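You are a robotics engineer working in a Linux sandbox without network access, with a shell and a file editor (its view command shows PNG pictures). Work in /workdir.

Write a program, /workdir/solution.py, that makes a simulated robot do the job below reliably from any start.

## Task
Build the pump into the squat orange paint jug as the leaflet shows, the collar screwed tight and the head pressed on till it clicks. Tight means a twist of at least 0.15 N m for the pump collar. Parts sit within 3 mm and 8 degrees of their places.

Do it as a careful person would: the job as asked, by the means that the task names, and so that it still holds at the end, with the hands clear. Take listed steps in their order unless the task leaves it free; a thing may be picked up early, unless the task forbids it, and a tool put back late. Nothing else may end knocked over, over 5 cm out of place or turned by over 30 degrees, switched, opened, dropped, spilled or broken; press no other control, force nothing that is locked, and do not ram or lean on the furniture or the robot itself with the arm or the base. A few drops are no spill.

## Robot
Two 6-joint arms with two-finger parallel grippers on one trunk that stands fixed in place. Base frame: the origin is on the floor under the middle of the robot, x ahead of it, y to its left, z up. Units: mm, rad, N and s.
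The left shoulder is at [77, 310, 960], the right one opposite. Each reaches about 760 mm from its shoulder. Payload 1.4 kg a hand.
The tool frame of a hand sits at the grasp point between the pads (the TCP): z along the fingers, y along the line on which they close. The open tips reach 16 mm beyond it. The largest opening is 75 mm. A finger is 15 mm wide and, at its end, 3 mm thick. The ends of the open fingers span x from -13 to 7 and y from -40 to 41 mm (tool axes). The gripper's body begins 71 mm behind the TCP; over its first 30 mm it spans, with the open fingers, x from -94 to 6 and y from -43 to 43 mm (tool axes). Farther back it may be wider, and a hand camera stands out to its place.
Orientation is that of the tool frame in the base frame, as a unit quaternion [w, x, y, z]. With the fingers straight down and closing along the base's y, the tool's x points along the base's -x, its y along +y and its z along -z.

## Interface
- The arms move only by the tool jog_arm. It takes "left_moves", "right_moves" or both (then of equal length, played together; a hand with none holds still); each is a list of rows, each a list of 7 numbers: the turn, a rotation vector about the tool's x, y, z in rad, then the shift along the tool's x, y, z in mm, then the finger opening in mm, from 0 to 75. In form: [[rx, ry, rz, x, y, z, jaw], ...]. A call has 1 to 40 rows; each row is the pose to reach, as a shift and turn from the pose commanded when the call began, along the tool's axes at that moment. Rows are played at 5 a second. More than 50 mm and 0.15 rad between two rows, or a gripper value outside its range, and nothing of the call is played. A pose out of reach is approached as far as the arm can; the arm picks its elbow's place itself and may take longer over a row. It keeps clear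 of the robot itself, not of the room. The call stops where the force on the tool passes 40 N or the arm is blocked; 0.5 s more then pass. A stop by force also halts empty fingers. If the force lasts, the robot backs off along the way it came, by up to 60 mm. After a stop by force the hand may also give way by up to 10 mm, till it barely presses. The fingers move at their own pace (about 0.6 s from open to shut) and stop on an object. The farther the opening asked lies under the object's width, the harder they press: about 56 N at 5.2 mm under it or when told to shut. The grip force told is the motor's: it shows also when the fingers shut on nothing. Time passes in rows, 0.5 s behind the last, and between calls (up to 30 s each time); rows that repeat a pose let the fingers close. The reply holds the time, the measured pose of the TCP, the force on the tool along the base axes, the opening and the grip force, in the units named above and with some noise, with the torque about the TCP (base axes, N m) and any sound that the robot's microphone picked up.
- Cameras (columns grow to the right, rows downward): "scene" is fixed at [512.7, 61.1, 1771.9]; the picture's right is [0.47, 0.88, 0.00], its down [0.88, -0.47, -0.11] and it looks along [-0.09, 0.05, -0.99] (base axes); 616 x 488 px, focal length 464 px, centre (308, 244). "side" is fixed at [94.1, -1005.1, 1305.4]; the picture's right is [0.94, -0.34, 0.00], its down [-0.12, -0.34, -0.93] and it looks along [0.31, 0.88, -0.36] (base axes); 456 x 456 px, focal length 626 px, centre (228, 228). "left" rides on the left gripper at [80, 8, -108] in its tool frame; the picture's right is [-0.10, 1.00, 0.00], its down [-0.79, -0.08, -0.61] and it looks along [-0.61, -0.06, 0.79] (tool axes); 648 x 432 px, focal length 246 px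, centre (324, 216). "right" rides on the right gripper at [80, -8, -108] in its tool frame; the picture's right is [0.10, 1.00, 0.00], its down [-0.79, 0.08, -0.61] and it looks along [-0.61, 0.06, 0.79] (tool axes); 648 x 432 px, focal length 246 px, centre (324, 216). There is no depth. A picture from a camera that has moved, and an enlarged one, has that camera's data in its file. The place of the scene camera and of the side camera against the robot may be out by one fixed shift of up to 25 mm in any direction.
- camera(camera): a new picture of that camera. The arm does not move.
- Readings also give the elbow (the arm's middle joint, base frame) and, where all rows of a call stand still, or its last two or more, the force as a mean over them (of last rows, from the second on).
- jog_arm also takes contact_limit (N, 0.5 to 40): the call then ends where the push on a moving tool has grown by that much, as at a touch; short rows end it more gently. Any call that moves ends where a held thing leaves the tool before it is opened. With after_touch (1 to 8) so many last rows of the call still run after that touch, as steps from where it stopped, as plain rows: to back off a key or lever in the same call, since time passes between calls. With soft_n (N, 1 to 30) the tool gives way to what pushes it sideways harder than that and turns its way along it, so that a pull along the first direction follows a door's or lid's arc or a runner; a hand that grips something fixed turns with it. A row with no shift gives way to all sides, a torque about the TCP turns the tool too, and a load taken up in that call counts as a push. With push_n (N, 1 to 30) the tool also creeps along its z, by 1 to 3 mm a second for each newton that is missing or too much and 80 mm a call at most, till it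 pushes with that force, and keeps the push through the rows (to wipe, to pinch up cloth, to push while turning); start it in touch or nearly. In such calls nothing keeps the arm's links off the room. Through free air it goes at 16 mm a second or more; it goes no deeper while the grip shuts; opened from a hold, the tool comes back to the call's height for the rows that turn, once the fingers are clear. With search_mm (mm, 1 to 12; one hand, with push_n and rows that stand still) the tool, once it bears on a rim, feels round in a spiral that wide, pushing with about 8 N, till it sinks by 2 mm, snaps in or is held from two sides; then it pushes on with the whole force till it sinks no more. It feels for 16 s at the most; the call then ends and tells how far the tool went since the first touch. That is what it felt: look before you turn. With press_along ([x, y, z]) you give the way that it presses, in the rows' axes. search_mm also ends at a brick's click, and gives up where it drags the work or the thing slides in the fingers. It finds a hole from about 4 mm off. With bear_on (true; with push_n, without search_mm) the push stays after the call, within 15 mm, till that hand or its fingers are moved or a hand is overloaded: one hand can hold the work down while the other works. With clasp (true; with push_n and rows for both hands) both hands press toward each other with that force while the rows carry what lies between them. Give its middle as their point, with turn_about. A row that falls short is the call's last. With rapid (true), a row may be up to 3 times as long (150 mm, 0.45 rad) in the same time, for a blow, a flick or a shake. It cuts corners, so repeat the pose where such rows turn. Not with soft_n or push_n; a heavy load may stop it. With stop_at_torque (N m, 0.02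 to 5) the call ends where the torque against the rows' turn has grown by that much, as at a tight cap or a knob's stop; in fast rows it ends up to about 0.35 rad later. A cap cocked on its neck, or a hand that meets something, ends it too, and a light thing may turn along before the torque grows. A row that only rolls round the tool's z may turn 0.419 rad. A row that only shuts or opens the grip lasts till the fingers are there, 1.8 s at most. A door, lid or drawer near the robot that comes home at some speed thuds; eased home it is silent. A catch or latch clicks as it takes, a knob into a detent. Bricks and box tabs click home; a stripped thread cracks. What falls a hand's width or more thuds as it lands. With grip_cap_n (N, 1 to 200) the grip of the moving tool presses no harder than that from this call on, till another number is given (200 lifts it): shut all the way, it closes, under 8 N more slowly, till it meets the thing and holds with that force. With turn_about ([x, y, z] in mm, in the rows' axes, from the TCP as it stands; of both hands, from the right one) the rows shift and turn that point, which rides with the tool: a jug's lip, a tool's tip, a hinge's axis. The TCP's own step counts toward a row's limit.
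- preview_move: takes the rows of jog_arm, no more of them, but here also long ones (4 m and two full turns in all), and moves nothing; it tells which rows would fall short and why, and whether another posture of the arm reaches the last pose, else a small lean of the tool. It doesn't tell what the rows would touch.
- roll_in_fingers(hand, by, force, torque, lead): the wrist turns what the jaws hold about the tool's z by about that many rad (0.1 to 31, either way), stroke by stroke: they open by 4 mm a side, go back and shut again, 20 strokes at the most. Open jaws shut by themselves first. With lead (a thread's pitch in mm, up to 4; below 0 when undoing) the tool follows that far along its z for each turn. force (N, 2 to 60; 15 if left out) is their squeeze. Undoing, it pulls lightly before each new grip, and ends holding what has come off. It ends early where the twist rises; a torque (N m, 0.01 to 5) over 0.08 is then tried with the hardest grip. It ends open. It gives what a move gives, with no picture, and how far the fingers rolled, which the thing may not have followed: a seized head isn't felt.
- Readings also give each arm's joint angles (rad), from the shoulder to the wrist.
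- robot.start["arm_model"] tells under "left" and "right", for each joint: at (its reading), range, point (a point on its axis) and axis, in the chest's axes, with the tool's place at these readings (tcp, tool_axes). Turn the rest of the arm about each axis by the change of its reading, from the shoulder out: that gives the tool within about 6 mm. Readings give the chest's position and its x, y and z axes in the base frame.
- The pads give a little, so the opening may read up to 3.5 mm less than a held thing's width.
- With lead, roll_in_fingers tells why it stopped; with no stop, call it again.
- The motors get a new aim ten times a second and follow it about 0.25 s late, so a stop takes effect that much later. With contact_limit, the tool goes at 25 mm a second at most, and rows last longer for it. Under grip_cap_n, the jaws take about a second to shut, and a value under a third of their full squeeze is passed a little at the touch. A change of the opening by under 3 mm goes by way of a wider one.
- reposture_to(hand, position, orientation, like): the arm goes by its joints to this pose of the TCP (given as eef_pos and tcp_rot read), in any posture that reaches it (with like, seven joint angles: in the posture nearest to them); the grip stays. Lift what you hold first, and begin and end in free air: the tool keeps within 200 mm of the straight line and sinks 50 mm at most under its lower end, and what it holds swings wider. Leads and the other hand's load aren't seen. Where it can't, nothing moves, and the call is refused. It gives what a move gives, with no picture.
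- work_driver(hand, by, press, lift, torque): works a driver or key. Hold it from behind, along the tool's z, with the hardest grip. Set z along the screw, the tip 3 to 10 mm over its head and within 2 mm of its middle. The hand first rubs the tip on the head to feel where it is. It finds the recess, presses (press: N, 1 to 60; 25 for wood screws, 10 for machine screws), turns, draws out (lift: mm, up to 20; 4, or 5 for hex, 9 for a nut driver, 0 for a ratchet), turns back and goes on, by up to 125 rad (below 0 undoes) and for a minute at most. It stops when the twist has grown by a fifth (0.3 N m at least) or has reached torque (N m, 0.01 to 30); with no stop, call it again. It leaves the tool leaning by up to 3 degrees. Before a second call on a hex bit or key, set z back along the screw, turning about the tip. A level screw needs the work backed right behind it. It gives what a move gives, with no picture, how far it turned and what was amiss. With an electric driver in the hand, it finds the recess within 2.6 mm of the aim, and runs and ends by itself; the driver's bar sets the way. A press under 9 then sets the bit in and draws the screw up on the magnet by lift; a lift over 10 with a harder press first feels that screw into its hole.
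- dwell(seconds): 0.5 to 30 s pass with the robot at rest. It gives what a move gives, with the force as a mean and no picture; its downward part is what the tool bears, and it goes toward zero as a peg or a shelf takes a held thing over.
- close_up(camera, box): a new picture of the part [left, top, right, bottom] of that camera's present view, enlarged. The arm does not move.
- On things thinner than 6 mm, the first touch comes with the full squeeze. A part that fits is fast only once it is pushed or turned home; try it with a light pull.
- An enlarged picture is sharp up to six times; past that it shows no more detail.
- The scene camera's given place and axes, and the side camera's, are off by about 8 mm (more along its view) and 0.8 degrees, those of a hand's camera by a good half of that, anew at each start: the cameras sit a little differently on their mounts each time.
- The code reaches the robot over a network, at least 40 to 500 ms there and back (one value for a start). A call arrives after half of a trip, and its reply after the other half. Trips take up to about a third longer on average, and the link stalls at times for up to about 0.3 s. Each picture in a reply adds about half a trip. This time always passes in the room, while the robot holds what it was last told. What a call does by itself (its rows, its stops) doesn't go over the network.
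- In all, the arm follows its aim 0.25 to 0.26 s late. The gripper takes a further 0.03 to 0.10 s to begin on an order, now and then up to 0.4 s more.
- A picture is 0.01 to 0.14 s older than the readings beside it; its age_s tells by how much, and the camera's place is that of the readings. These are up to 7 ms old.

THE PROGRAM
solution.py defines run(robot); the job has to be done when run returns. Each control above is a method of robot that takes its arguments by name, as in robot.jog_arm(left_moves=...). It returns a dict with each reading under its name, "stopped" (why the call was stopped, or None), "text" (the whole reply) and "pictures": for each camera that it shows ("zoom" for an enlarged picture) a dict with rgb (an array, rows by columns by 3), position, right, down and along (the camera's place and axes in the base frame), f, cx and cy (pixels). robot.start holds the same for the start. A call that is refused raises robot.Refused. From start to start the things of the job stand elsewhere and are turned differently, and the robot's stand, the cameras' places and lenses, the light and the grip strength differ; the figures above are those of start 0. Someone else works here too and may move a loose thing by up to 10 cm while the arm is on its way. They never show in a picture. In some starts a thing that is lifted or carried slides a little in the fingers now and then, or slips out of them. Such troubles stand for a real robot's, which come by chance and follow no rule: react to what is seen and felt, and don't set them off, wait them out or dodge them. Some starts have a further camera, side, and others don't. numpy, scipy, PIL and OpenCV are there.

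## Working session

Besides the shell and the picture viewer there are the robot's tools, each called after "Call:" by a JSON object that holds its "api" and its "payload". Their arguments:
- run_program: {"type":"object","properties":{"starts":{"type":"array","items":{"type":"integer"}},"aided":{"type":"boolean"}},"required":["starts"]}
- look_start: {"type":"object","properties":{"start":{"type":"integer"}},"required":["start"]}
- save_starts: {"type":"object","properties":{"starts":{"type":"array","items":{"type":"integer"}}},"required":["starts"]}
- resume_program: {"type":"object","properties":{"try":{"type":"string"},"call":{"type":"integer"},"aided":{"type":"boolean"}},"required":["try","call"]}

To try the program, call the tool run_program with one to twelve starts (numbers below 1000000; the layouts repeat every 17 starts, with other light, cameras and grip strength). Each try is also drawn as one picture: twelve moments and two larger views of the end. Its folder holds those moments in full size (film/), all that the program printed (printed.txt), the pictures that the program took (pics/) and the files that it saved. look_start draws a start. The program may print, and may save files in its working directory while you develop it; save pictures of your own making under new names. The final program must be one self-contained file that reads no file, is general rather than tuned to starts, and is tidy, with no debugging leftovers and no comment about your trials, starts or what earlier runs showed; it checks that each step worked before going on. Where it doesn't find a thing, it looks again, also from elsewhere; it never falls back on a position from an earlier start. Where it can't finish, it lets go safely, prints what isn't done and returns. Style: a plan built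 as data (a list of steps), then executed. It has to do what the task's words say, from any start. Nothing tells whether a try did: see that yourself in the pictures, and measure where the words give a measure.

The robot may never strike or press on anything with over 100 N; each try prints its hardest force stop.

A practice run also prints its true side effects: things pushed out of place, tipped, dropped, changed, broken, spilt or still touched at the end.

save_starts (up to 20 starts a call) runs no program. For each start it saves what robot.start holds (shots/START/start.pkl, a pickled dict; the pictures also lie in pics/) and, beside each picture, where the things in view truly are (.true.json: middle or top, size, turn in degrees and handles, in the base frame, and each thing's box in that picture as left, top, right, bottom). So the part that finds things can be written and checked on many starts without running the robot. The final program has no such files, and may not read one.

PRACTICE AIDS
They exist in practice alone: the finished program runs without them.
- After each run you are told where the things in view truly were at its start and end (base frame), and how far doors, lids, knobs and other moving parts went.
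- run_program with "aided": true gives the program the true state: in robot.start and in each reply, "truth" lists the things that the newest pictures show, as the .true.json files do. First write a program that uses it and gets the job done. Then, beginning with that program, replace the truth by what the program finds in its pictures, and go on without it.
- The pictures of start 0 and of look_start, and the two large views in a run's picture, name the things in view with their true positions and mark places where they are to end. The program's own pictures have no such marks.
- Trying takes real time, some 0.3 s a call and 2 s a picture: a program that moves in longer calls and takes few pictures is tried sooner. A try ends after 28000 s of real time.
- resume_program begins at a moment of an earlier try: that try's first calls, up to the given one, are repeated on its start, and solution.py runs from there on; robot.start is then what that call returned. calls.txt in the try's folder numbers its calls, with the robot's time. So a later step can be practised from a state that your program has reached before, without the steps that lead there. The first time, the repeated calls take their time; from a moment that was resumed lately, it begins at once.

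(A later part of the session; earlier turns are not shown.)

```bash
cd /workdir && cat src/d_arm.py && sed -n 285,320p src/g_job.py
```

```text
# ---------------------------------------------------------------- an arm

class Friction:
    """How far the joints come to rest behind their aims, learned on the way.

    The unknowns are a centre and a half width for each joint, and the shift and turn by which the commanded pose
    differs from the program's account of it.
    """

    JUMP = np.array([2.3, 7.0, 5.0, 6.5, 3.5, 3.5]) / 1000
    HALF = np.array([2.2, 13.0, 5.0, 7.0, 5.0, 5.0]) / 1000

    def __init__(self):
        self.mean = np.r_[np.zeros(6), self.HALF, np.zeros(6)]
        self.cover = np.diag(np.r_[0.5 * self.JUMP, 0.5 * self.JUMP, np.zeros(6)] ** 2)
        self.stuck = np.zeros(6)
        self.origin = np.zeros(3)

    def restart(self, origin, shift, turn):
        self.origin, self.mean[12:], self.cover[12:, :], self.cover[:, 12:] = origin, 0, 0, 0
        self.cover[12:, 12:] = np.diag(np.repeat([shift, turn], 3) ** 2)

    def rates(self, way, kinematics):
        T, J, _ = kinematics
        lever = np.eye(6)
        lever[:3, 3:] = np.cross(T[:3, 3] - self.origin, np.eye(3))
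        return np.c_[np.eye(6), np.diag(way), np.linalg.solve(J, lever)]

    def lead(self, way, kinematics):
        return self.rates(way, kinematics) @ self.mean

    def drift(self, travel):
        """Friction and sag change with the posture."""
        keep = np.r_[np.full(12, np.exp(-0.4 * travel - 0.004)), np.ones(6)]
        usual = np.r_[np.zeros(6), self.HALF, self.mean[12:]]
        self.mean = usual + keep * (self.mean - usual)
        fresh = np.r_[0.5 * self.JUMP, 0.4 * self.JUMP, np.zeros(6)] ** 2 * (1 - keep ** 2)
        self.cover = self.cover * np.outer(keep, keep) + np.diag(fresh + np.r_[[0] * 12, [0.1 * travel] * 3, [0] * 3])

    def learn(self, way, lead, kinematics):
        """way is zero for the joints that did not slide."""
        rates = self.rates(way, kinematics)[way != 0]
        miss = lead[way != 0] - rates @ self.mean
        spread = rates @ self.cover @ rates.T + np.diag((0.35 * self.JUMP[way != 0]) ** 2)
        spread += np.diag(np.maximum(miss ** 2 / 6 - np.diag(spread), 0))
        gain = self.cover @ rates.T @ np.linalg.inv(spread)
        self.mean = self.mean + gain @ miss
        self.cover = self.cover - gain @ spread @ gain.T


class Arm:
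    """Kinematics, the believed error of the readings, and moves that lead each joint by its friction."""

    JOINTS = [0, 1, 3, 4, 5, 6]
    OFFSETS = 0.025
    STIFFNESS = np.array([80.0, 80.0, 80.0, 10.0, 10.0, 10.0])
    EASY = np.array([0.0, 0.6, 1.3, 0.7, np.pi / 2, 0.0])

    def __init__(self, robot, side, belief):
        self.side, self.sign, self.belief = side, 1 if side == "left" else -1, belief
        model = robot.start["arm_model"][side]
        chest = pose(robot.start["chest position"], squared(np.transpose(robot.start["chest axes"])))
        self.zero, self.range = np.array(model["at"])[self.JOINTS], np.array(model["range"])[self.JOINTS]
        self.points = apply(chest, np.array(model["point"])[self.JOINTS])
        self.axes = unit(np.array(model["axis"])[self.JOINTS]) @ chest[:3, :3].T
        self.home = chest @ pose(model["tcp"], squared(np.transpose(model["tool_axes"])))
        self.screws = np.zeros((6, 4, 4))
        for screw, axis, point in zip(self.screws, self.axes, self.points):
            screw[:3, :3], screw[:3, 3] = np.cross(np.eye(3), axis), np.cross(point, axis)
        self.friction = Friction()
        self.jaw = 75.0
        self.held, self.hold_width = None, 0.0
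        self.read = belief.add(side + " reading", None, np.eye(4))
        self.tool = belief.add(side + " hand", self.read, np.eye(4), PALM, [0] * 6)
        self.camera = belief.add(side, self.tool, camera_mount(self.sign), sigma=[2.5, 2.5, 5.5, 0.35, 0.35, 0.35])
        self.fingers = [belief.add(side + " finger", self.tool, np.eye(4), finger(sign)) for sign in (1, -1)]
        self.q = None
        self.take(robot.start)
        self.doubt(np.full(6, self.OFFSETS))
        self.aim = self.q
        self.friction.restart(self.read.point(), 1.5, 0.007)

    def kinematics(self, q):
        """The tool's pose, its shift and turn with each joint (base axes) and the joints' places, for any postures."""
        angles = np.asarray(q) - self.zero
        T = np.broadcast_to(np.eye(4), angles.shape[:-1] + (4, 4))
        axes, points = [], []
        for k, screw in enumerate(self.screws):
            axes.append(T[..., :3, :3] @ self.axes[k])
            points.append(T[..., :3, :3] @ self.points[k] + T[..., :3, 3])
            angle = angles[..., k, None, None]
            T = T @ (np.eye(4) + np.sin(angle) * screw + (1 - np.cos(angle)) * screw @ screw)
        T = T @ self.home
        axes, points = np.stack(axes, -2), np.stack(points, -2)
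        return T, np.concatenate([np.cross(axes, T[..., None, :3, 3] - points), axes], -1).swapaxes(-1, -2), points

    def forward(self, q):
        return self.kinematics(q)[0]

    def solve(self, poses, seed=None):
        """Postures for many poses, and how far each keeps from the joints' limits (below zero: out of reach)."""
        poses = np.reshape(poses, (-1, 4, 4))
        q = np.tile(self.EASY if seed is None else seed, (len(poses), 1))
        if seed is None:
            q[:, 0] = self.bearing(poses[:, :3, 3]) * self.axes[0, 2]
        scale = np.array([1, 1, 1, 200, 200, 200])
        for _ in range(25):
            T, J, _ = self.kinematics(q)
            turn = Rotation.from_matrix(poses[:, :3, :3] @ T[:, :3, :3].swapaxes(1, 2)).as_rotvec()
            miss, J = np.c_[poses[:, :3, 3] - T[:, :3, 3], turn] * scale, J * scale[:, None]
            if np.abs(miss).max() < 0.002:
                break
            step = np.linalg.solve(J.swapaxes(1, 2) @ J + 20 * np.eye(6), J.swapaxes(1, 2) @ miss[..., None])[..., 0]
            q = q + step / np.maximum(np.abs(step).max(1, keepdims=True) / 0.4, 1)
            q = np.clip(q, self.range[:, 0] - 0.2, self.range[:, 1] + 0.2)
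        margin = np.minimum(q - self.range[:, 0], self.range[:, 1] - q) - [0, 0, 0.3, 0, 0.15, 0]
        return q, np.where(np.abs(miss).max(1) < 0.3, margin.min(1), -1.0)

    def bearing(self, points):
        away = np.asarray(points) - self.points[0]
        return np.arctan2(away[..., 1], away[..., 0])

    def own_rates(self, q):
        """How the tool shifts and turns with each joint, along its own axes."""
        T, J, _ = self.kinematics(q)
        return np.kron(np.eye(2), T[:3, :3].T) @ J

    def doubt(self, joint_sigmas):
        rates = self.own_rates(self.q) * joint_sigmas
        self.belief.cover[self.tool.slot, self.tool.slot] += rates @ rates.T

    def posture(self):
        """The posture that the arm is believed truly to have."""
        return self.solve(self.tool.world(), self.q)[0][0]

    def offsets(self):
        return self.posture() - self.q

    def spheres(self, postures, opening=None):
        """Centres, for each posture, and radii of spheres that cover the arm, its hand and its load."""
        hand = hand_spheres(max(self.width, self.jaw) if opening is None else opening)
        if self.held is not None:
            skin = apply(self.held.T, np.concatenate([solid.skin() for solid in self.held.solids]))
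            hand = np.r_[hand, np.c_[skin, np.ones(len(skin))]]
        tools, _, joints = self.kinematics(np.reshape(postures, (-1, 6)))
        links = np.concatenate([np.linspace(joints[:, k], joints[:, k + 1], 6, axis=1) for k in (1, 2)], 1)
        centres = hand[:, :3] @ tools[:, :3, :3].swapaxes(1, 2) + tools[:, None, :3, 3]
        return np.concatenate([centres, links], 1), np.r_[hand[:, 3], np.full(links.shape[1], 60.0)]

    def take(self, reply):
        """Takes in new readings. The hand's error is carried along as an error of the joints."""
        before = self.q
        w, x, y, z = reply[self.side + "_tcp_rot"]
        self.read.T = pose(reply[self.side + "_eef_pos"], Rotation.from_quat([x, y, z, w]).as_matrix())
        self.angles = np.array(reply[self.side + "_joint angles"])[self.JOINTS]
        self.q = self.solve(self.read.T, self.angles)[0][0]
        self.width = reply[self.side + "_gripper_width"]
        self.torque = np.array(reply[self.side + "_torque"])
        for frame, sign in zip(self.fingers, (1, -1)):
            frame.T = pose((0, sign * self.width / 2, 0))
        if before is not None:
            was = self.own_rates(before)
            blame = was.T @ np.linalg.inv(was @ was.T + np.diag(np.repeat([1.5, 0.003], 3) / self.OFFSETS) ** 2)
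            change = np.eye(6) + (self.own_rates(self.q) - was) @ blame
            self.tool.T = nudge(change @ twist_of(self.tool.T))
            self.belief.carry(self.tool, change)
            travel = np.abs(self.q - before)
            self.doubt(np.minimum(0.5 * travel, 0.002) + 0.01 * np.minimum(travel + travel[1:4].max(), 1.2))

    def paced(self, aims):
        """The aims, with more between them where a step would be too long for a row."""
        aims = np.r_[[self.aim], aims]
        shifts, turns = strides(self.forward(aims))
        counts = np.maximum(shifts / 42, turns / 0.125).astype(int) + 1
        return np.concatenate([np.linspace(a, b, count + 1)[1:] for a, b, count in zip(aims, aims[1:], counts)])

    def rows(self, aims):
        """Rows for jog_arm that lead the commanded pose through the given joint aims."""
        steps = inv(self.forward(self.aim)) @ self.forward(np.asarray(aims))
        return [[*map(float, rotvec(T)), *map(float, T[:3, 3]), float(self.jaw)] for T in steps]

    def learn(self, way):
        """Learns from where the joints that slid came to rest, and mends the account of the commanded pose."""
        friction = self.friction
        friction.learn(way, self.aim - self.q, self.kinematics(self.q))
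        error = pose(friction.origin) @ nudge(-friction.mean[12:]) @ pose(-friction.origin)
        self.aim = self.solve(error @ self.forward(self.aim), self.aim)[0][0]
        friction.mean[12:] = 0

    def limited(self, aims):
        return np.clip(aims, self.range[:, 0] + 0.005, self.range[:, 1] - 0.005)

    def led(self, posture, way):
        """The aim that leaves the joints at a posture when they slide the given way."""
        return posture + self.friction.lead(way, self.kinematics(posture))

    def point_rates(self, q, point):
        """How a point of the hand shifts, and the hand turns, with each joint (base axes)."""
        T, J, _ = self.kinematics(q)
        return np.r_[J[:3] + np.cross(J[3:].T, T[:3, :3] @ point).T, J[3:]]

    def strain(self, q, push):
        """How far the aims must lie beyond the joints for a push (N) down at the pads."""
        return self.point_rates(q, PAD)[2] * -push / 1000 / self.STIFFNESS

    def aims_along(self, postures):
        """Joint aims that bring the readings through the postures, and the way each joint slides at the end."""
        steps = np.diff(np.r_[[self.q], postures], axis=0)
        aims, way = [], np.zeros(6)
        for k, posture in enumerate(postures):
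            ahead = steps[k:k + 4].sum(0)
            way = np.where(np.abs(ahead) > 0.25 * Friction.JUMP, np.sign(ahead), way)
            if k == 0:
                aims.append(self.led(self.q, 0.8 * way))
            aims.append(self.led(posture, way))
        run = (np.abs(steps) * np.cumprod((steps * way > 0)[::-1], axis=0)[::-1]).sum(0)
        return self.limited(aims), way * (run > Friction.JUMP)

    def best_slip(self, miss, point, tolerances):
        """Joints move in jumps. Returns the joint steps that are likely to leave the least of a small miss."""
        J, miss = self.point_rates(self.q, point) / tolerances[:, None], miss / tolerances
        best = (np.inf, None)
        for used in (np.arange(1, 64)[:, None] >> np.arange(6)) % 2:
            A = J * used
            step = np.linalg.solve(A.T @ A + 1e2 * np.eye(6), A.T @ miss)
            step = np.sign(step) * np.maximum(np.abs(step), Friction.JUMP) * used
            cost = ((miss - J @ step) ** 2).sum() + ((0.4 * Friction.JUMP * A) ** 2).sum()
            if cost < best[0]:
                best = (cost, step)
        return best[1]
        if np.linalg.norm(self.mouth(part.gates[0]) - mouth) > 15:
            raise Trouble("the jug has been moved")
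        self.look(watcher, mouth + UP * min(part.height / 2 + 10, 55), max(part.height / 2 + 10, 50), arm.held, met)
        return arm, spin

    def lift_off(self, arm, gate, height):
        """Takes a part off an edge on which it has caught, and allows for what the touch has shifted."""
        self.dip(arm, -height)
        self.unsettle(arm.held, 1.2)
        self.unsettle(self.things[gate.name], 1.5)

    def enter(self, part, arm, gate, spin):
        """Dips the held part into a gate with no push. Where it catches, it is lifted and centred anew."""
        for catches in range(5):
            self.line_up(part, arm, gate, spin)
            level = self.hover(gate) - HOVER
            for _ in range(2):
                self.dip(arm, self.height_in_jug(arm.held) - max(level - 7, part.release))
                if self.height_in_jug(arm.held) < max(level - 2.5, part.release + 3.5):
                    return
            if catches and self.height_in_jug(arm.held) < part.seat + (part.slack or 0):
                return
            self.lift_off(arm, gate, HOVER + 3)
        raise Trouble("the %s keeps catching on the %s" % (part.name, gate.name))

    def lower(self, part, arm, spin):
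        """Lowers the held part to where it is let go, with no push. A place where it catches is one more gate."""
        gate, held = part.gates[-1], arm.held
        for _ in range(10):
            height = self.height_in_jug(held)
            depth = min(height - part.release, 14)
            if depth < 3.5:
                return
            self.bear(arm, between(arm.tool.world(), self.over(arm, gate, height - depth, spin), 5), 0)
            if self.height_in_jug(held) > height - 0.45 * depth:
                if depth < 9:
```

```bash
cd /workdir && cat src/e_shop.py
```

```text
# ---------------------------------------------------------------- the robot at its table

class Trouble(Exception):
    """A step did not go as planned."""


class Lost(Trouble):
    """Things are not where they were believed to be."""

    def __init__(self, things):
        super().__init__("it has lost the " + " and the ".join(thing.name for thing in things))
        self.things = things


def raised(T, height):
    return pose(UP * height) @ T


def eased(length):
    """Shares of a way that is so many strides long, in steps that grow at its start and shrink toward its end."""
    count = int(length + 3.5)
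    k = np.arange(count)
    steps = np.minimum(np.minimum((k + 1) / 2, 0.7 ** (4 - count + k).clip(0)), 1)
    return np.cumsum(steps) / steps.sum()


def between(A, B, stride):
    """Poses on the straight way from A to B, without A."""
    shift, spin = B[:3, 3] - A[:3, 3], rotvec(inv(A) @ B)
    shares = eased(max(np.linalg.norm(shift) / stride, np.linalg.norm(spin) / 0.07))
    return np.array([pose(A[:3, 3] + shift * s, A[:3, :3] @ rot(spin * s)) for s in shares])


def misfits(report, things, least=0.62, samples=14):
    return [thing for thing in things if thing in report and report[thing][0] >= samples and report[thing][1] < least]


def merit(report, subjects):
    counts, shares = np.transpose(list(report.values()))
    weights = np.sqrt(counts) * [1 + (frame in subjects) for frame in report] + 1e-9
    return weights @ shares / weights.sum()


class Workshop:
    """Moving and looking, with the belief kept up to date."""

    def __init__(self, robot):
        self.robot = robot
        self.belief = Belief()
        self.arms = [Arm(robot, side, self.belief) for side in ("left", "right")]
        self.table = self.belief.add("table", None, pose(UP * TABLE), sigma=[0, 0, 2, 0, 0, 0])
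        self.things = {name: self.belief.add(name, self.table, np.eye(4), solids, [0] * 6)
                       for name, solids in SHAPES.items()}
        for thing in self.things.values():
            thing.shown = False
        for name in HOLDERS:
            self.shelve(name)
        self.jug, self.label = self.things["jug"], self.things["label"]
        seen = robot.start["pictures"]["scene"]
        axes = squared(np.transpose([seen["right"], seen["down"], seen["along"]]))
        self.scene = self.belief.add("scene", None, pose(seen["position"], axes), sigma=[14, 14, 16, 0.7, 0.7, 0.7])
        self.heard = ""
        self.homes = {}
        self.missing = []
        self.clicked = False
        for arm in self.arms:
            view = View(arm.camera, robot.start["pictures"][arm.side])
            self.belief.refine(view, arm.fingers, self.belief.seek(view, arm.fingers))

    def shelve(self, name):
        holder, T, play = HOLDERS[name]
        self.belief.place(self.things[name], self.things[holder], T, play)

    def other(self, arm):
        return self.arms[arm is self.arms[0]]

    def present(self):
        return [thing for thing in self.things.values() if thing.present()]

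    def standing(self):
        return [thing for thing in self.present() if thing.parent is self.table]

    def family(self, thing):
        """The thing and all that it carries."""
        return [other for other in self.present() if thing in other.chain()]

    def base_of(self, thing):
        """The lowest thing of a stack."""
        return thing if thing.parent not in self.things.values() else self.base_of(thing.parent)

    # ------------------------------------------------------------ room

    def room(self, arm, postures, opening=None, ignore=()):
        """For each posture, the least gap between the arm and the things on the table, up to 40 mm."""
        centres, radii = arm.spheres(postures, opening)
        gaps = np.minimum(centres[..., 2] - self.table.point()[2], radii + 40)
        for thing in self.present():
            if thing in ignore or thing is arm.held:
                continue
            local = apply(inv(thing.world()), centres)
            for solid in thing.solids:
                near = np.linalg.norm(local - solid.centre, axis=-1) < solid.reach + gaps
                if near.any():
                    gaps[near] = np.minimum(gaps[near], solid.gap(local[near]))
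        return (gaps - radii).min(1)

    def apart(self, arm, postures, other_postures=None):
        """For each posture, the gap to the other arm beyond the 25 mm that the arms keep between them."""
        other = self.other(arm)
        centres, radii = arm.spheres(postures)
        others, other_radii = other.spheres(other.posture() if other_postures is None else other_postures)
        reach = radii[:, None] + np.tile(other_radii, len(others))
        return np.array([(cdist(c, others.reshape(-1, 3)) - reach).min() for c in centres]) - 25

    # ------------------------------------------------------------ moving

    def play(self, arm, aims, **options):
        """Commands the joint aims in turn. Returns why the arm stopped early, or None."""
        aims = arm.paced(aims)
        for first in range(0, len(aims), 40):
            before, part = arm.q, aims[first:first + 40]
            reply = self.robot.jog_arm(**{arm.side + "_moves": arm.rows(part)}, **options)
            for each in self.arms:
                each.take(reply)
            self.heard += "".join(line for line in reply["text"].splitlines() if line.startswith("heard"))
            travel = np.abs(arm.q - before).max()
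            arm.aim = part[-1]
            arm.friction.drift(travel)
            stop = reply["stopped"] or ("out of reach" if "out of reach" in reply["text"] else None)
            if stop:
                arm.aim = arm.q
                arm.friction.restart(arm.read.point(), *((1, 0.003) if reply["stopped"] else (15, 0.04)))
            if arm.held:
                self.unsettle(arm.held, min(0.3 + 3 * travel, 2))
            for each in self.arms:
                self.check_hold(each)
            if stop:
                return stop
        return None

    def check_hold(self, arm):
        thing = arm.held
        if thing and arm.width < 0.5 * arm.hold_width:
            arm.held = None
            self.belief.place(thing, self.table, inv(self.table.world()) @ thing.world(), [0] * 6)
            thing.shown = False
            raise Lost([thing])

    def bear(self, arm, tools, pushes):
        """Moves in touch with the work, pushing down (N) at the pads. Returns as play does."""
        postures = self.postures(arm, tools) - arm.offsets()
        aims, _ = arm.aims_along(postures)
        pushes = np.broadcast_to(pushes, len(postures))
        aims += [arm.strain(q, push) for q, push in zip([arm.q, *postures], [pushes[0], *pushes])]
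        return self.play(arm, np.r_[aims, aims[-1:]])

    def drive(self, arm, postures):
        """Moves through free air along true postures. If the hand falls short, anything may have been pushed."""
        aims, way = arm.aims_along(postures - arm.offsets())
        stop = self.play(arm, np.r_[aims, aims[-1:]])
        if stop or np.linalg.norm(arm.tool.point() - arm.forward(postures[-1])[:3, 3]) > 25:
            self.missing = self.standing()
            raise Trouble("the %s arm was stopped: %s" % (arm.side, stop or "it has met something"))
        arm.learn(way)

    def postures(self, arm, tools):
        postures, margins = arm.solve(tools, arm.q)
        if margins.min() < -0.1:
            raise Trouble("the way is out of the %s arm's reach" % arm.side)
        return postures

    def slide(self, arm, goal):
        """A straight move."""
        self.drive(arm, self.postures(arm, between(arm.tool.world(), goal, 6)))

    def settle(self, arm, goal, level=1.0, height=2.0, point=PAD, tries=8):
        """Brings a point of the hand to its place in the goal, within tolerances in mm. Returns whether it did."""
        tolerances = np.array([level, level, height, 0.02, 0.02, 0.03])
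        far = 0
        for turn in range(tries + 1):
            now = arm.tool.world()
            miss = np.r_[apply(goal, point) - apply(now, point), rotvec(goal @ inv(now))]
            size = np.abs(miss / tolerances)
            there = max(np.hypot(*size[:2]), size[2], size[3:].max() / 1.5) < 1 + 0.1 * max(turn - 3, 0)
            if there or turn == tries:
                return there
            if np.linalg.norm(miss[:3]) > 10 or np.linalg.norm(miss[3:]) > 0.06:
                far += 1
                if far > 2:
                    raise Trouble("the %s hand does not get to its place" % arm.side)
                self.slide(arm, goal)
            else:
                self.slip(arm, arm.best_slip(miss, point, tolerances))

    def slip(self, arm, step):
        friction, before, way = arm.friction, arm.q + arm.angles, np.sign(step)
        ready = arm.led(arm.q, way)
        aim = ready + step + way * friction.stuck * 0.4 * Friction.JUMP
        stop = self.play(arm, arm.limited([ready, (ready + aim) / 2, aim, aim]))
        if stop:
            raise Trouble("the %s arm was stopped: %s" % (arm.side, stop))
        gone = (arm.q + arm.angles - before) / 2
        slid = np.sign(gone) * (np.abs(gone) > 0.4 * Friction.JUMP + 0.0005)
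        friction.stuck = np.where((slid == way) | (way == 0), 0, friction.stuck + 1)
        arm.learn(slid)

    def dip(self, arm, depth):
        """Moves the hand down or up by the shoulder alone, so that no other joint jerks it aside."""
        step = -np.eye(6)[1] * depth / arm.point_rates(arm.q, PAD)[2, 1]
        shares = np.r_[0, eased(abs(depth) / 4), 1]
        self.play(arm, arm.limited(arm.led(arm.q, np.sign(step)) + shares[:, None] * step))

    def route(self, arm, goal, thrift):
        """A clear way to the goal as true postures: straight, or else by one or two places of more room.

        thrift, from 0 to 1, is how much of the usual room to spare may be given up.
        """
        start = arm.posture()
        (end,), (margin,) = arm.solve(goal)
        if margin < 0:
            raise Trouble("a place is out of the %s arm's reach" % arm.side)
        room = min(20 - 14 * thrift, self.room(arm, [start, end]).min() - 1)
        apart = min(10, self.apart(arm, [start, end]).min() - 1) - 12 * thrift

        def leg(a, b):
            length, turn = np.sum(strides(arm.forward(np.linspace(a, b, 9))), axis=1)
            postures = a + (b - a) * eased(max(length / 20, turn / 0.07, np.abs(b - a).max() / 0.09))[:, None]
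            clear = self.room(arm, postures).min() >= room and self.apart(arm, postures).min() >= apart
            return postures if clear else None

        def havens(q):
            T = arm.forward(q)
            inward = -rot(UP * arm.bearing(T[:3, 3]))[:, 0]
            shifts = [UP * up + inward * back for up, back in
                      ((0, 0), (50, 0), (60, 50), (120, 30), (0, 80), (130, 110), (200, 60), (60, 170), (220, 160))]
            postures, margins = arm.solve([pose(shift) @ T for shift in shifts], q)
            return [q] + list(postures[1:][margins[1:] > 0.03])

        outs = [(q, leg(start, q) if k else np.zeros((0, 6))) for k, q in enumerate(havens(start))]
        ins = [(q, leg(q, end) if k else np.zeros((0, 6))) for k, q in enumerate(havens(end))]
        pairs = [(a, b) for a in outs for b in ins if a[1] is not None and b[1] is not None]
        for (a, first), (b, last) in sorted(pairs, key=lambda pair: len(pair[0][1]) + len(pair[1][1])):
            middle = leg(a, b)
            if middle is not None:
                return np.concatenate([first, middle, last])
        return None

    def travel(self, arm, goal):
        for thrift in (0, 0.5, 1):
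            postures = self.route(arm, goal, thrift)
            if postures is not None:
                return self.drive(arm, postures)
        raise Trouble("no clear way for the %s arm" % arm.side)

    def jaws(self, arm, opening, **options):
        arm.jaw = float(np.clip(opening, 0, 75))
        self.play(arm, [arm.aim] * 2, **options)

    # ------------------------------------------------------------ looking

    def picture(self, camera, focus=None, radius=None):
        """A view through a camera, enlarged so that a ball round the focus fills it."""
        if focus is not None:
            whole = self.robot.start["pictures"][camera.name]
            size = np.array(whole["rgb"].shape[1::-1])
            local = apply(inv(camera.world()), focus)
            depth = max(local[2], 30)
            half = size / 2 * np.clip(2 * radius * whole["f"] / depth / size.min(), 1 / 6, 1)
            middle = np.clip(whole["f"] * local[:2] / depth + [whole["cx"], whole["cy"]], half, size - half)
            if half[0] < 0.45 * size[0]:
                window = [int(round(x)) for x in np.r_[middle - half, middle + half]]
                return View(camera, self.robot.close_up(camera=camera.name, box=window)["pictures"]["zoom"])
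        return View(camera, self.robot.camera(camera=camera.name)["pictures"][camera.name])

    def loosen_hold(self, thing, sigma):
        """Allows for a held thing shifting and turning about the pads. The ball's turn neither shows nor matters."""
        self.belief.loosen(thing, np.repeat([1, thing.name != "ball"], 3) * sigma, inv(thing.T) @ pose(PAD))

    def unsettle(self, thing, size):
        """Allows for a thing having shifted by about size mm, in the ways that it is free to."""
        base = self.base_of(thing)
        if base.parent is not self.table:
            return self.loosen_hold(base, size * np.array([1, 0.1, 1, 0.4, 2, 0.4]))
        self.belief.loosen(base, size * np.array([1, 1, 0, 0, 0, base.name in ("board", "block")]))
        if thing is not base:
            self.belief.jostle(thing, min(size / 2, 1))
            beyond_play = max(size - 2, 0) * np.array([0.2, 0.2, 0.5, 0.5, 0.5, thing.name == "head"])
            self.belief.loosen(thing, beyond_play, thing.rest[2])

    def take_in(self, view):
        """Returns for each thing how many samples of its outline were in sight and the share that met an edge.

        Held things are left out for the scene camera, from which the hand hides them.
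        """
        for arm in self.arms:
            self.belief.loosen(arm.tool, [0.2, 0.2, 0.2, 0.06, 0.06, 0.06])
        frames = [thing for thing in self.present() if view.camera is not self.scene or self.table in thing.chain()]
        frames += [each for arm in self.arms if arm.held in frames or arm.camera is view.camera for each in arm.fingers]
        guess = self.belief.seek(view, frames)
        if np.abs(guess.reshape(-1, 6)[:, 3:]).max() > 0.12:
            self.belief.shift(guess)
            guess = self.belief.seek(view, frames)
        report = self.belief.refine(view, frames, guess)
        for thing in self.standing():
            self.unsettle(thing, 1.0 if view.camera is self.scene else 0.1)
        return report

    def fit(self, view, subjects, shifts=(0, 3, 10)):
        """Takes in a view, allowing for ever greater shifts of the hands and the things till they fit it well.

        A subject that still fits badly is then sought by itself, with all else staying as it was found. Unless it is
        held, it may be anywhere by now, so only a good fit is believed.
        """
        before, best, doubtful = self.belief.copy(), None, subjects
        for size in shifts:
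            self.belief.restore(before)
            for arm in self.arms:
                arm.doubt(np.full(6, 0.001 * size))
            for thing in doubtful:
                self.unsettle(thing, size)
            report = self.take_in(view)
            if best is None or merit(report, subjects) > merit(best, subjects) + 0.03:
                best, after = report, self.belief.copy()
            if merit(best, subjects) > 0.85 and not misfits(best, subjects, 0.78):
                break
            doubtful = dict.fromkeys([*subjects, *misfits(best, self.present(), 0.78)])
        for thing in misfits(best, subjects, 0.78):
            self.belief.restore(after)
            self.unsettle(thing, shifts[-1])
            for _ in range(2):
                self.belief.shift(self.belief.seek(view, [thing]))
            report = self.take_in(view)
            believable = self.base_of(thing).parent is not self.table or not misfits(report, [thing], 0.78)
            if believable and merit(report, subjects) > merit(best, subjects) + 0.03:
                best, after = report, self.belief.copy()
        astray = misfits(best, subjects, samples=30)
        self.belief.restore(before if astray else after)
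        if astray:
            raise Lost(astray)
        return best

    def look(self, arm, focus, radius, *subjects):
        return self.fit(self.picture(arm.camera, focus, radius), subjects)
```

```bash
cd /workdir && cat src/f_find.py src/b_parts.py
```

```text
# ---------------------------------------------------------------- finding things by their colours

# Log brightness, red less green and green less blue, all against the table's colour; then how far each may stray.
TONES = {
    "table": ((-0.05, 0, 0), (0.35, 0.03, 0.03)),
    "orange": ((0, 0.23, 0.24), (0.6, 0.08, 0.08)),
    "wood": ((0, 0.085, 0.105), (0.45, 0.035, 0.04)),
    "red": ((-0.45, 0.32, -0.01), (0.6, 0.14, 0.05)),
    "blue": ((-0.2, -0.11, -0.16), (0.6, 0.07, 0.08)),
    "white": ((0.55, 0, -0.01), (0.28, 0.03, 0.035)),
    "black": ((-1.2, 0.02, 0.02), (0.55, 0.09, 0.09)),
}


def circle(radius, z, count=8):
    a = np.arange(count) * 2 * np.pi / count
    return np.c_[radius * np.cos(a), radius * np.sin(a), 0 * a + z]


def frame_of(half_x, half_y, z):
    corners = np.array([(1, 1, 1), (-1, 1, 1), (-1, -1, 1), (1, -1, 1)]) * (half_x, half_y, z)
    return np.concatenate([np.linspace(corners[k - 1], corners[k], 4, endpoint=False) for k in range(4)])


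# Points on and round each thing, and the tone that they show.
MARKS = {
    "jug": [("orange", np.r_[circle(44, 90, 12), circle(28, 110)]), ("table", circle(72, 30, 12))],
    "collar": [("white", circle(12.5, 32)), ("black", circle(1.5, 31, 3)), ("table", circle(34, 8))],
    "ring": [("red", circle(9, 12)), ("table", circle(19, 4))],
    "board": [("wood", frame_of(67, 52, 12)), ("table", frame_of(86, 71, 0)),
              ("table", np.linspace((-35, 25, 15), (-35, 25, 60), 4))],
    "block": [("wood", frame_of(38, 28, 12)), ("table", frame_of(55, 45, 0))],
    "piston": [("blue", np.linspace((0, 0, 25), (0, 0, 65), 4))],
    "head": [("black", np.r_[circle(8, 27, 5), np.linspace((0, -22, 20), (0, -55, 20), 5)])],
}

CELL = 3.0
PLAN_GRID = np.stack(np.meshgrid(np.arange(150, 850, CELL), np.arange(-560, 480, CELL), indexing="ij"), -1)


class Tones:
    """How well each place over the table shows each tone in a view."""

    def __init__(self, view, level):
        self.view, self.level, self.plans = view, level, {}
        colours = self.sample(view.smooth, 0)[90:160, 90:250].reshape(-1, 3)
        colours = colours[(np.ptp(colours, axis=1) < 0.3 * colours.max(1)) & (colours.max(1) > 45)]
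        relative = (view.smooth + 2) / (np.median(colours, axis=0) if len(colours) > 50 else np.full(3, 110))
        total = relative.sum(2, keepdims=True)
        self.features = np.concatenate([np.log(total / 3), -np.diff(relative, axis=2) / total], 2)
        self.maps = {}

    def map(self, tone):
        if tone not in self.maps:
            usual, spread = TONES[tone]
            self.maps[tone] = np.exp(-0.5 * (((self.features - usual) / spread) ** 2).sum(2)).astype(np.float32)
        return self.maps[tone]

    def sample(self, image, z):
        pixels, depth = self.view.project(np.dstack([PLAN_GRID, np.full(PLAN_GRID.shape[:2], self.level + z)]))
        pixels = np.where(depth[..., None] > 30, pixels, -9).astype(np.float32)
        return cv2.remap(image, pixels[..., 0], pixels[..., 1], cv2.INTER_LINEAR)

    def at(self, tone, point):
        """The tone at a point that is given against a place on the table, for every such place."""
        key = (tone, 4 * round(point[2] / 4))
        if key not in self.plans:
            self.plans[key] = np.pad(self.sample(self.map(tone), key[1]), 60)
        i, j = np.rint(point[:2] / CELL).astype(int) + 60
        return self.plans[key][i:i + PLAN_GRID.shape[0], j:j + PLAN_GRID.shape[1]]

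    def places(self, marks, yaws):
        """The few best poses on the table for the marks, with their scores."""
        best = np.zeros(PLAN_GRID.shape[:2], np.float32)
        best_yaw = np.zeros_like(best)
        for yaw in yaws:
            score = 1.0
            for tone, points in marks:
                score = score * (0.03 + sum(self.at(tone, p) for p in points @ rot(UP * yaw).T) / len(points))
            best_yaw[score > best] = yaw
            best = np.maximum(best, score)
        found = []
        for _ in range(3):
            cell = np.unravel_index(best.argmax(), best.shape)
            found.append((best[cell] ** (1 / len(marks)), upright(*PLAN_GRID[cell], 0, best_yaw[cell])))
            best[np.linalg.norm(PLAN_GRID - PLAN_GRID[cell], axis=2) < 30] = 0
        return found

    def label_votes(self, belief, jug, yaws):
        """For each turn of the jug, how well its label would explain which of its wall is not orange."""
        out = circle(1, 0, 180)
        points = (jug.point() + 52.8 * out + np.array([17, 24, 32, 48, 56, 63])[:, None, None] * UP).reshape(-1, 3)
        weights = (unit(self.view.camera.point() - points) * np.tile(out, (6, 1))).sum(1) - 0.15
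        weights = (weights.clip(0) * belief.in_sight(self.view, points)).reshape(6, -1)
        weights = np.minimum(weights, np.minimum(np.roll(weights, 1, 1), np.roll(weights, -1, 1)))
        pixels = self.view.project(points)[0].astype(np.float32).reshape(6, -1, 2)
        orange, pale = (cv2.remap(image, pixels[..., 0], pixels[..., 1], cv2.INTER_LINEAR)
                        for image in (self.map("orange"), self.map("white") + self.map("table")))
        bearings = np.arctan2(out[:, 1], out[:, 0])
        covered = np.abs(wrap(bearings - yaws[:, None] + np.pi / 2)) < LABEL_HALF
        return covered @ ((pale.clip(0, 1) - orange) * weights).sum(0)


class Finder(Workshop):
    """Finding things anywhere on the table."""

    # Places for a hand with a view of the table: x, y outward, z and the turn toward the middle.
    LOOKOUTS = ((300, 400, 980, 0.6), (330, 150, 1010, 0.2), (420, 430, 980, 1.0))

    def park(self, arm, lookout=0):
        x, y, z, yaw = self.LOOKOUTS[lookout]
        goal = pose((x, y * arm.sign, z), leaning(-yaw * arm.sign, 0.65))
        if np.linalg.norm(arm.tool.point() - goal[:3, 3]) > 30:
            self.travel(arm, goal)

    def viewpoints(self, cameras, lookouts=len(LOOKOUTS)):
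        """The cameras where they are, and then again with the hands at each of so many lookouts."""
        yield from cameras
        for lookout in range(lookouts):
            for arm in self.arms:
                if arm.held or arm.jaw > 0:
                    with suppress(Trouble):
                        self.park(arm, lookout)
            yield from cameras

    def find(self, things):
        for camera in self.viewpoints([self.scene] + [arm.camera for arm in self.arms]):
            view = self.picture(camera)
            self.take_in(view)
            tones = Tones(view, self.table.point()[2])
            things = [thing for thing in things if not self.spot(thing, tones)]
            if not things:
                return
        raise Lost(things)

    def spot(self, thing, tones):
        """Looks more closely at the places whose colours suit the thing, till its outline fits one."""
        marks, turns = list(MARKS.get(thing.name, ())), thing.name in ("board", "block", "head")
        for child in self.things.values():
            if turns and child.parent is thing and child.shown and child.name in MARKS:
                marks.append((MARKS[child.name][0][0], apply(child.T, MARKS[child.name][0][1])))
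        size = max(np.linalg.norm(solid.centre) + solid.reach for solid in thing.solids)
        camera, before = tones.view.camera, self.belief.copy()
        others = [other for other in self.standing() if other is not thing]
        for score, T in tones.places(marks, np.radians(np.arange(0, 360, 6)) if turns else [0]) if marks else ():
            if score < 0.42 or not self.belief.in_sight(tones.view, self.table.point(12) + [T[:3, 3]], others)[0]:
                continue
            self.belief.place(thing, self.table, T, [80, 80, 0, 0, 0, 5 * turns])
            self.belief.tie(thing, camera, 5)
            if self.confirm(thing, camera, thing.point(20), 0.8 * size + 20):
                return True
            self.belief.restore(before)
        return False

    def confirm(self, thing, camera, focus, radius):
        """Whether a close look finds a thing, with all that it carries, about where it is believed to be."""
        report = self.take_in(self.picture(camera, focus, radius))
        counts, shares = np.transpose([report[member] for member in self.family(thing)])
        return counts.sum() > 20 and counts @ shares > 0.76 * counts.sum()

    def look_round(self, arm, subject):
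        """A wide look, which also follows up the other things if they have been moved."""
        view = self.picture(arm.camera)
        standing = self.standing()
        for thing in standing:
            self.unsettle(thing, 0.7)
        report = self.fit(view, list({subject, self.base_of(subject)}))
        for thing in misfits(report, standing):
            level = self.table.point()[2]
            self.spot(thing, Tones(view, level)) or self.spot(thing, Tones(self.picture(self.scene), level))

    def find_label(self, arm):
        """The turn of the jug, from an end of its label on which the colours and the edges agree."""
        label, yaws = self.label, np.radians(np.arange(0.5, 360))
        for camera in self.viewpoints([arm.camera, self.other(arm).camera, self.scene]):
            view = self.picture(camera, self.jug.point(55), 80)
            try:
                self.fit(view, [self.jug], (1, 4, 12))
            except Lost:
                continue
            votes = Tones(view, self.table.point()[2]).label_votes(self.belief, self.jug, yaws)
            yaw = yaws[votes.argmax()]
            if votes[np.abs(wrap(yaws - yaw)) > np.radians(8)].max() > votes.max() - 1.5:
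                continue
            before = self.belief.copy()
            self.belief.place(label, self.jug, upright(0, 0, 0, yaw - yaw_of(self.jug.world())), [0, 0, 0, 0, 0, 2])
            count, share = self.belief.refine(view, [label], self.belief.seek(view, [label]))[label]
            label.shown = False
            found, doubt = yaw_of(label.world()), np.sqrt(self.belief.cover[label.slot, label.slot][5, 5])
            if count > 25 and share > 0.6 and doubt < 0.015 and abs(wrap(found - yaw)) < np.radians(4):
                return found
            self.belief.restore(before)
        raise Lost([self.jug])
# ---------------------------------------------------------------- the things of the job and the hands (mm)

EDGE = True
TABLE = 740.0
NECK_TOP = 134.4
LABEL_HALF = np.radians(66)


def slab(half_x, half_y, height):
    return [box((-half_x, half_x), (-half_y, half_y), (0, height - 0.6), rims=(0,)),
            box((0.3 - half_x, half_x - 0.3), (0.3 - half_y, half_y - 0.3), (1, height - 0.3), rims=(height - 0.3,))]


SHAPES = {
    "jug": [Lathe([(0, 0), (45, 0), (49.4, 0.7, EDGE), (52.35, 7.3), (52.35, 80.6), (51.5, 88), (47.7, 95.1),
                   (40.4, 100.9), (29, 109), (19, 116.3), (19, NECK_TOP, EDGE), (15.65, NECK_TOP, EDGE),
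                   (14.4, 133.2, EDGE), (14.4, 100), (0, 100)])],
    "label": [Label(52.5, LABEL_HALF, 13.6, 66)],
    "barrel": [Lathe([(0, 0), (3.6, 0, EDGE), (4.45, 1), (4.45, 54.5), (5.4, 54.5, EDGE), (13.5, 68.8, EDGE),
                      (13.5, 122.1), (18.5, 122.1, EDGE), (18.5, 125.1, EDGE), (13.5, 125.1), (13.5, 137.2, EDGE),
                      (11.7, 137.2, EDGE), (10.4, 136, EDGE), (10.4, 80), (0, 80)])],
    "ball": [Ball((0, 0, 7), 7)],
    "spring": [Coil(8.6, 0.82, (0, 1, 10, 11), (0.8, 2.3, 31.7, 33.2))],
    "piston": [Lathe([(0, 0), (9, 0, EDGE), (9.93, 1.15), (9.93, 13.9, EDGE), (5.94, 16), (5.94, 69.1),
                      (4.95, 70.2, EDGE), (0, 70.2)])],
    "collar": [Lathe([(0, 0), (24.1, 0, EDGE), (24.1, 18.6, EDGE), (17.5, 18.6), (17.5, 32.1, EDGE),
                      (6.7, 32.1, EDGE), (6.7, 10), (0, 10)])],
    "ring": [Lathe([(0, 0), (11.4, 0, EDGE), (11.4, 13, EDGE), (7.1, 13, EDGE), (6.6, 1), (0, 1)])],
    "head": [Lathe([(0, 0), (9.35, 0, EDGE), (9.35, 10.9), (13.9, 12.8), (16.5, 25, EDGE), (13.9, 27.9, EDGE),
                    (0, 27.9)]),
             rod((0, -17, 19), (0, -57, 19), 3.95), rod((0, -61, 19), (0, -64.4, 7), 3.95)],
    "board": slab(75, 60, 11.9) + [
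        Lathe([(0, 12), (17.8, 12, EDGE), (17.8, 95.3, EDGE), (14.7, 95.3, EDGE), (14.7, 13), (0, 13)],
              pose((-35, 25, 0))),
        Lathe([(0, 12), (13.3, 12), (13.3, 25.7), (10.9, 25.7, EDGE), (10.9, 13), (0, 13)], pose((-35, -30, 0))),
        rod((40, -30, 12), (40, -30, 15), 7, drawn=False)],
    "block": slab(45, 35, 11.7) + [rod((-20, 0, 11), (-20, 0, 22), 5, drawn=False),
                                   rod((22, 0, 11), (22, 0, 36), 8, drawn=False)],
}

# Where the parts stand on their holders, and their play there (mm and degrees).
HOLDERS = {
    "barrel": ("board", upright(-35, 25, 12), [0.5, 0.5, 0.2, 0.8, 0.8, 0]),
    "piston": ("board", upright(-35, -30, 12), [0.5, 0.5, 0.2, 0.8, 0.8, 0]),
    "spring": ("board", upright(40, 25, 12), [0.5, 0.5, 0.2, 0.8, 0.8, 0]),
    "ball": ("board", upright(40, -30, 14), [0.5, 0.5, 0.3, 0, 0, 0]),
    "head": ("block", upright(-20, 0, 22.15, np.pi / 2), [0.4, 0.4, 0.3, 1, 1, 2]),
}

PAD = np.array([0.5, 0.0, 10.0])
FINGER = ((16, -5.7, 0.1, 3.0), (-10.6, -27.3, 0.5, 7.6), (-50.3, -67.4, 4.2, 24.0), (-64, -94, 4.2, 24.6))
PALM = [box((-94, 6), (-45, 45), (-101, -64)), rod((-43, 0, -101), (-43, 0, -250), 34, drawn=False)]


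def finger(sign):
    """One finger with its pad at y = 0. FINGER lists its sections as z, back edge, inner face and outer face."""
    solids = []
    for k, sections in enumerate(zip(FINGER, FINGER[1:])):
        corners = [(x, sign * y, z) for z, back, inner, outer in sections for x in (back, 6.5) for y in (inner, outer)]
        edges = [(corners[3], corners[7]), (corners[0], corners[4]), (corners[2], corners[3]), (corners[2], corners[0])]
        solids.append(Hull(corners, edges[:(4, 2, 0)[k]]))
    return solids


def camera_mount(sign):
    along = unit([-0.609, -0.0595 * sign, 0.7909])
    down = unit(np.cross(along, [-0.0973 * sign, 0.9953, 0]))
    return pose((80, 8 * sign, -107.7), np.c_[np.cross(down, along), down, along])


def hand_spheres(opening):
    """Rows of x, y, z and radius that cover a hand, with more room to spare the farther they lie from the tips."""
    rows = [(x, y, -84, 28) for x in (-78, -44, -10) for y in (-32, 0, 32)]
    rows += [(-43, 0, z, 55) for z in (-135, -185, -235)] + [(86, 0, -116, 25), (55, 0, -128, 18), (25, 0, -135, 18)]
    levels = np.array(FINGER[::-1])
    for z in (14.5, 9, 2, -6, -15, -25, -37, -50):
        back, inner, outer = (np.interp(z, levels[:, 0], levels[:, k]) for k in (1, 2, 3))
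        radius = (outer - inner) / 2
        rows += [(x, sign * (opening / 2 + inner + radius), z, radius + (14.5 - z) * 0.08)
                 for x in np.linspace(back + radius, 6.5 - radius, 4) for sign in (1, -1)]
    return np.array(rows, float)


def leaning(yaw, lean):
    """The tool's axes with the fingers closing level and pointing down and toward yaw."""
    return rot(UP * yaw) @ rot([0, -lean, 0]) @ np.diag([-1.0, 1.0, -1.0])
```

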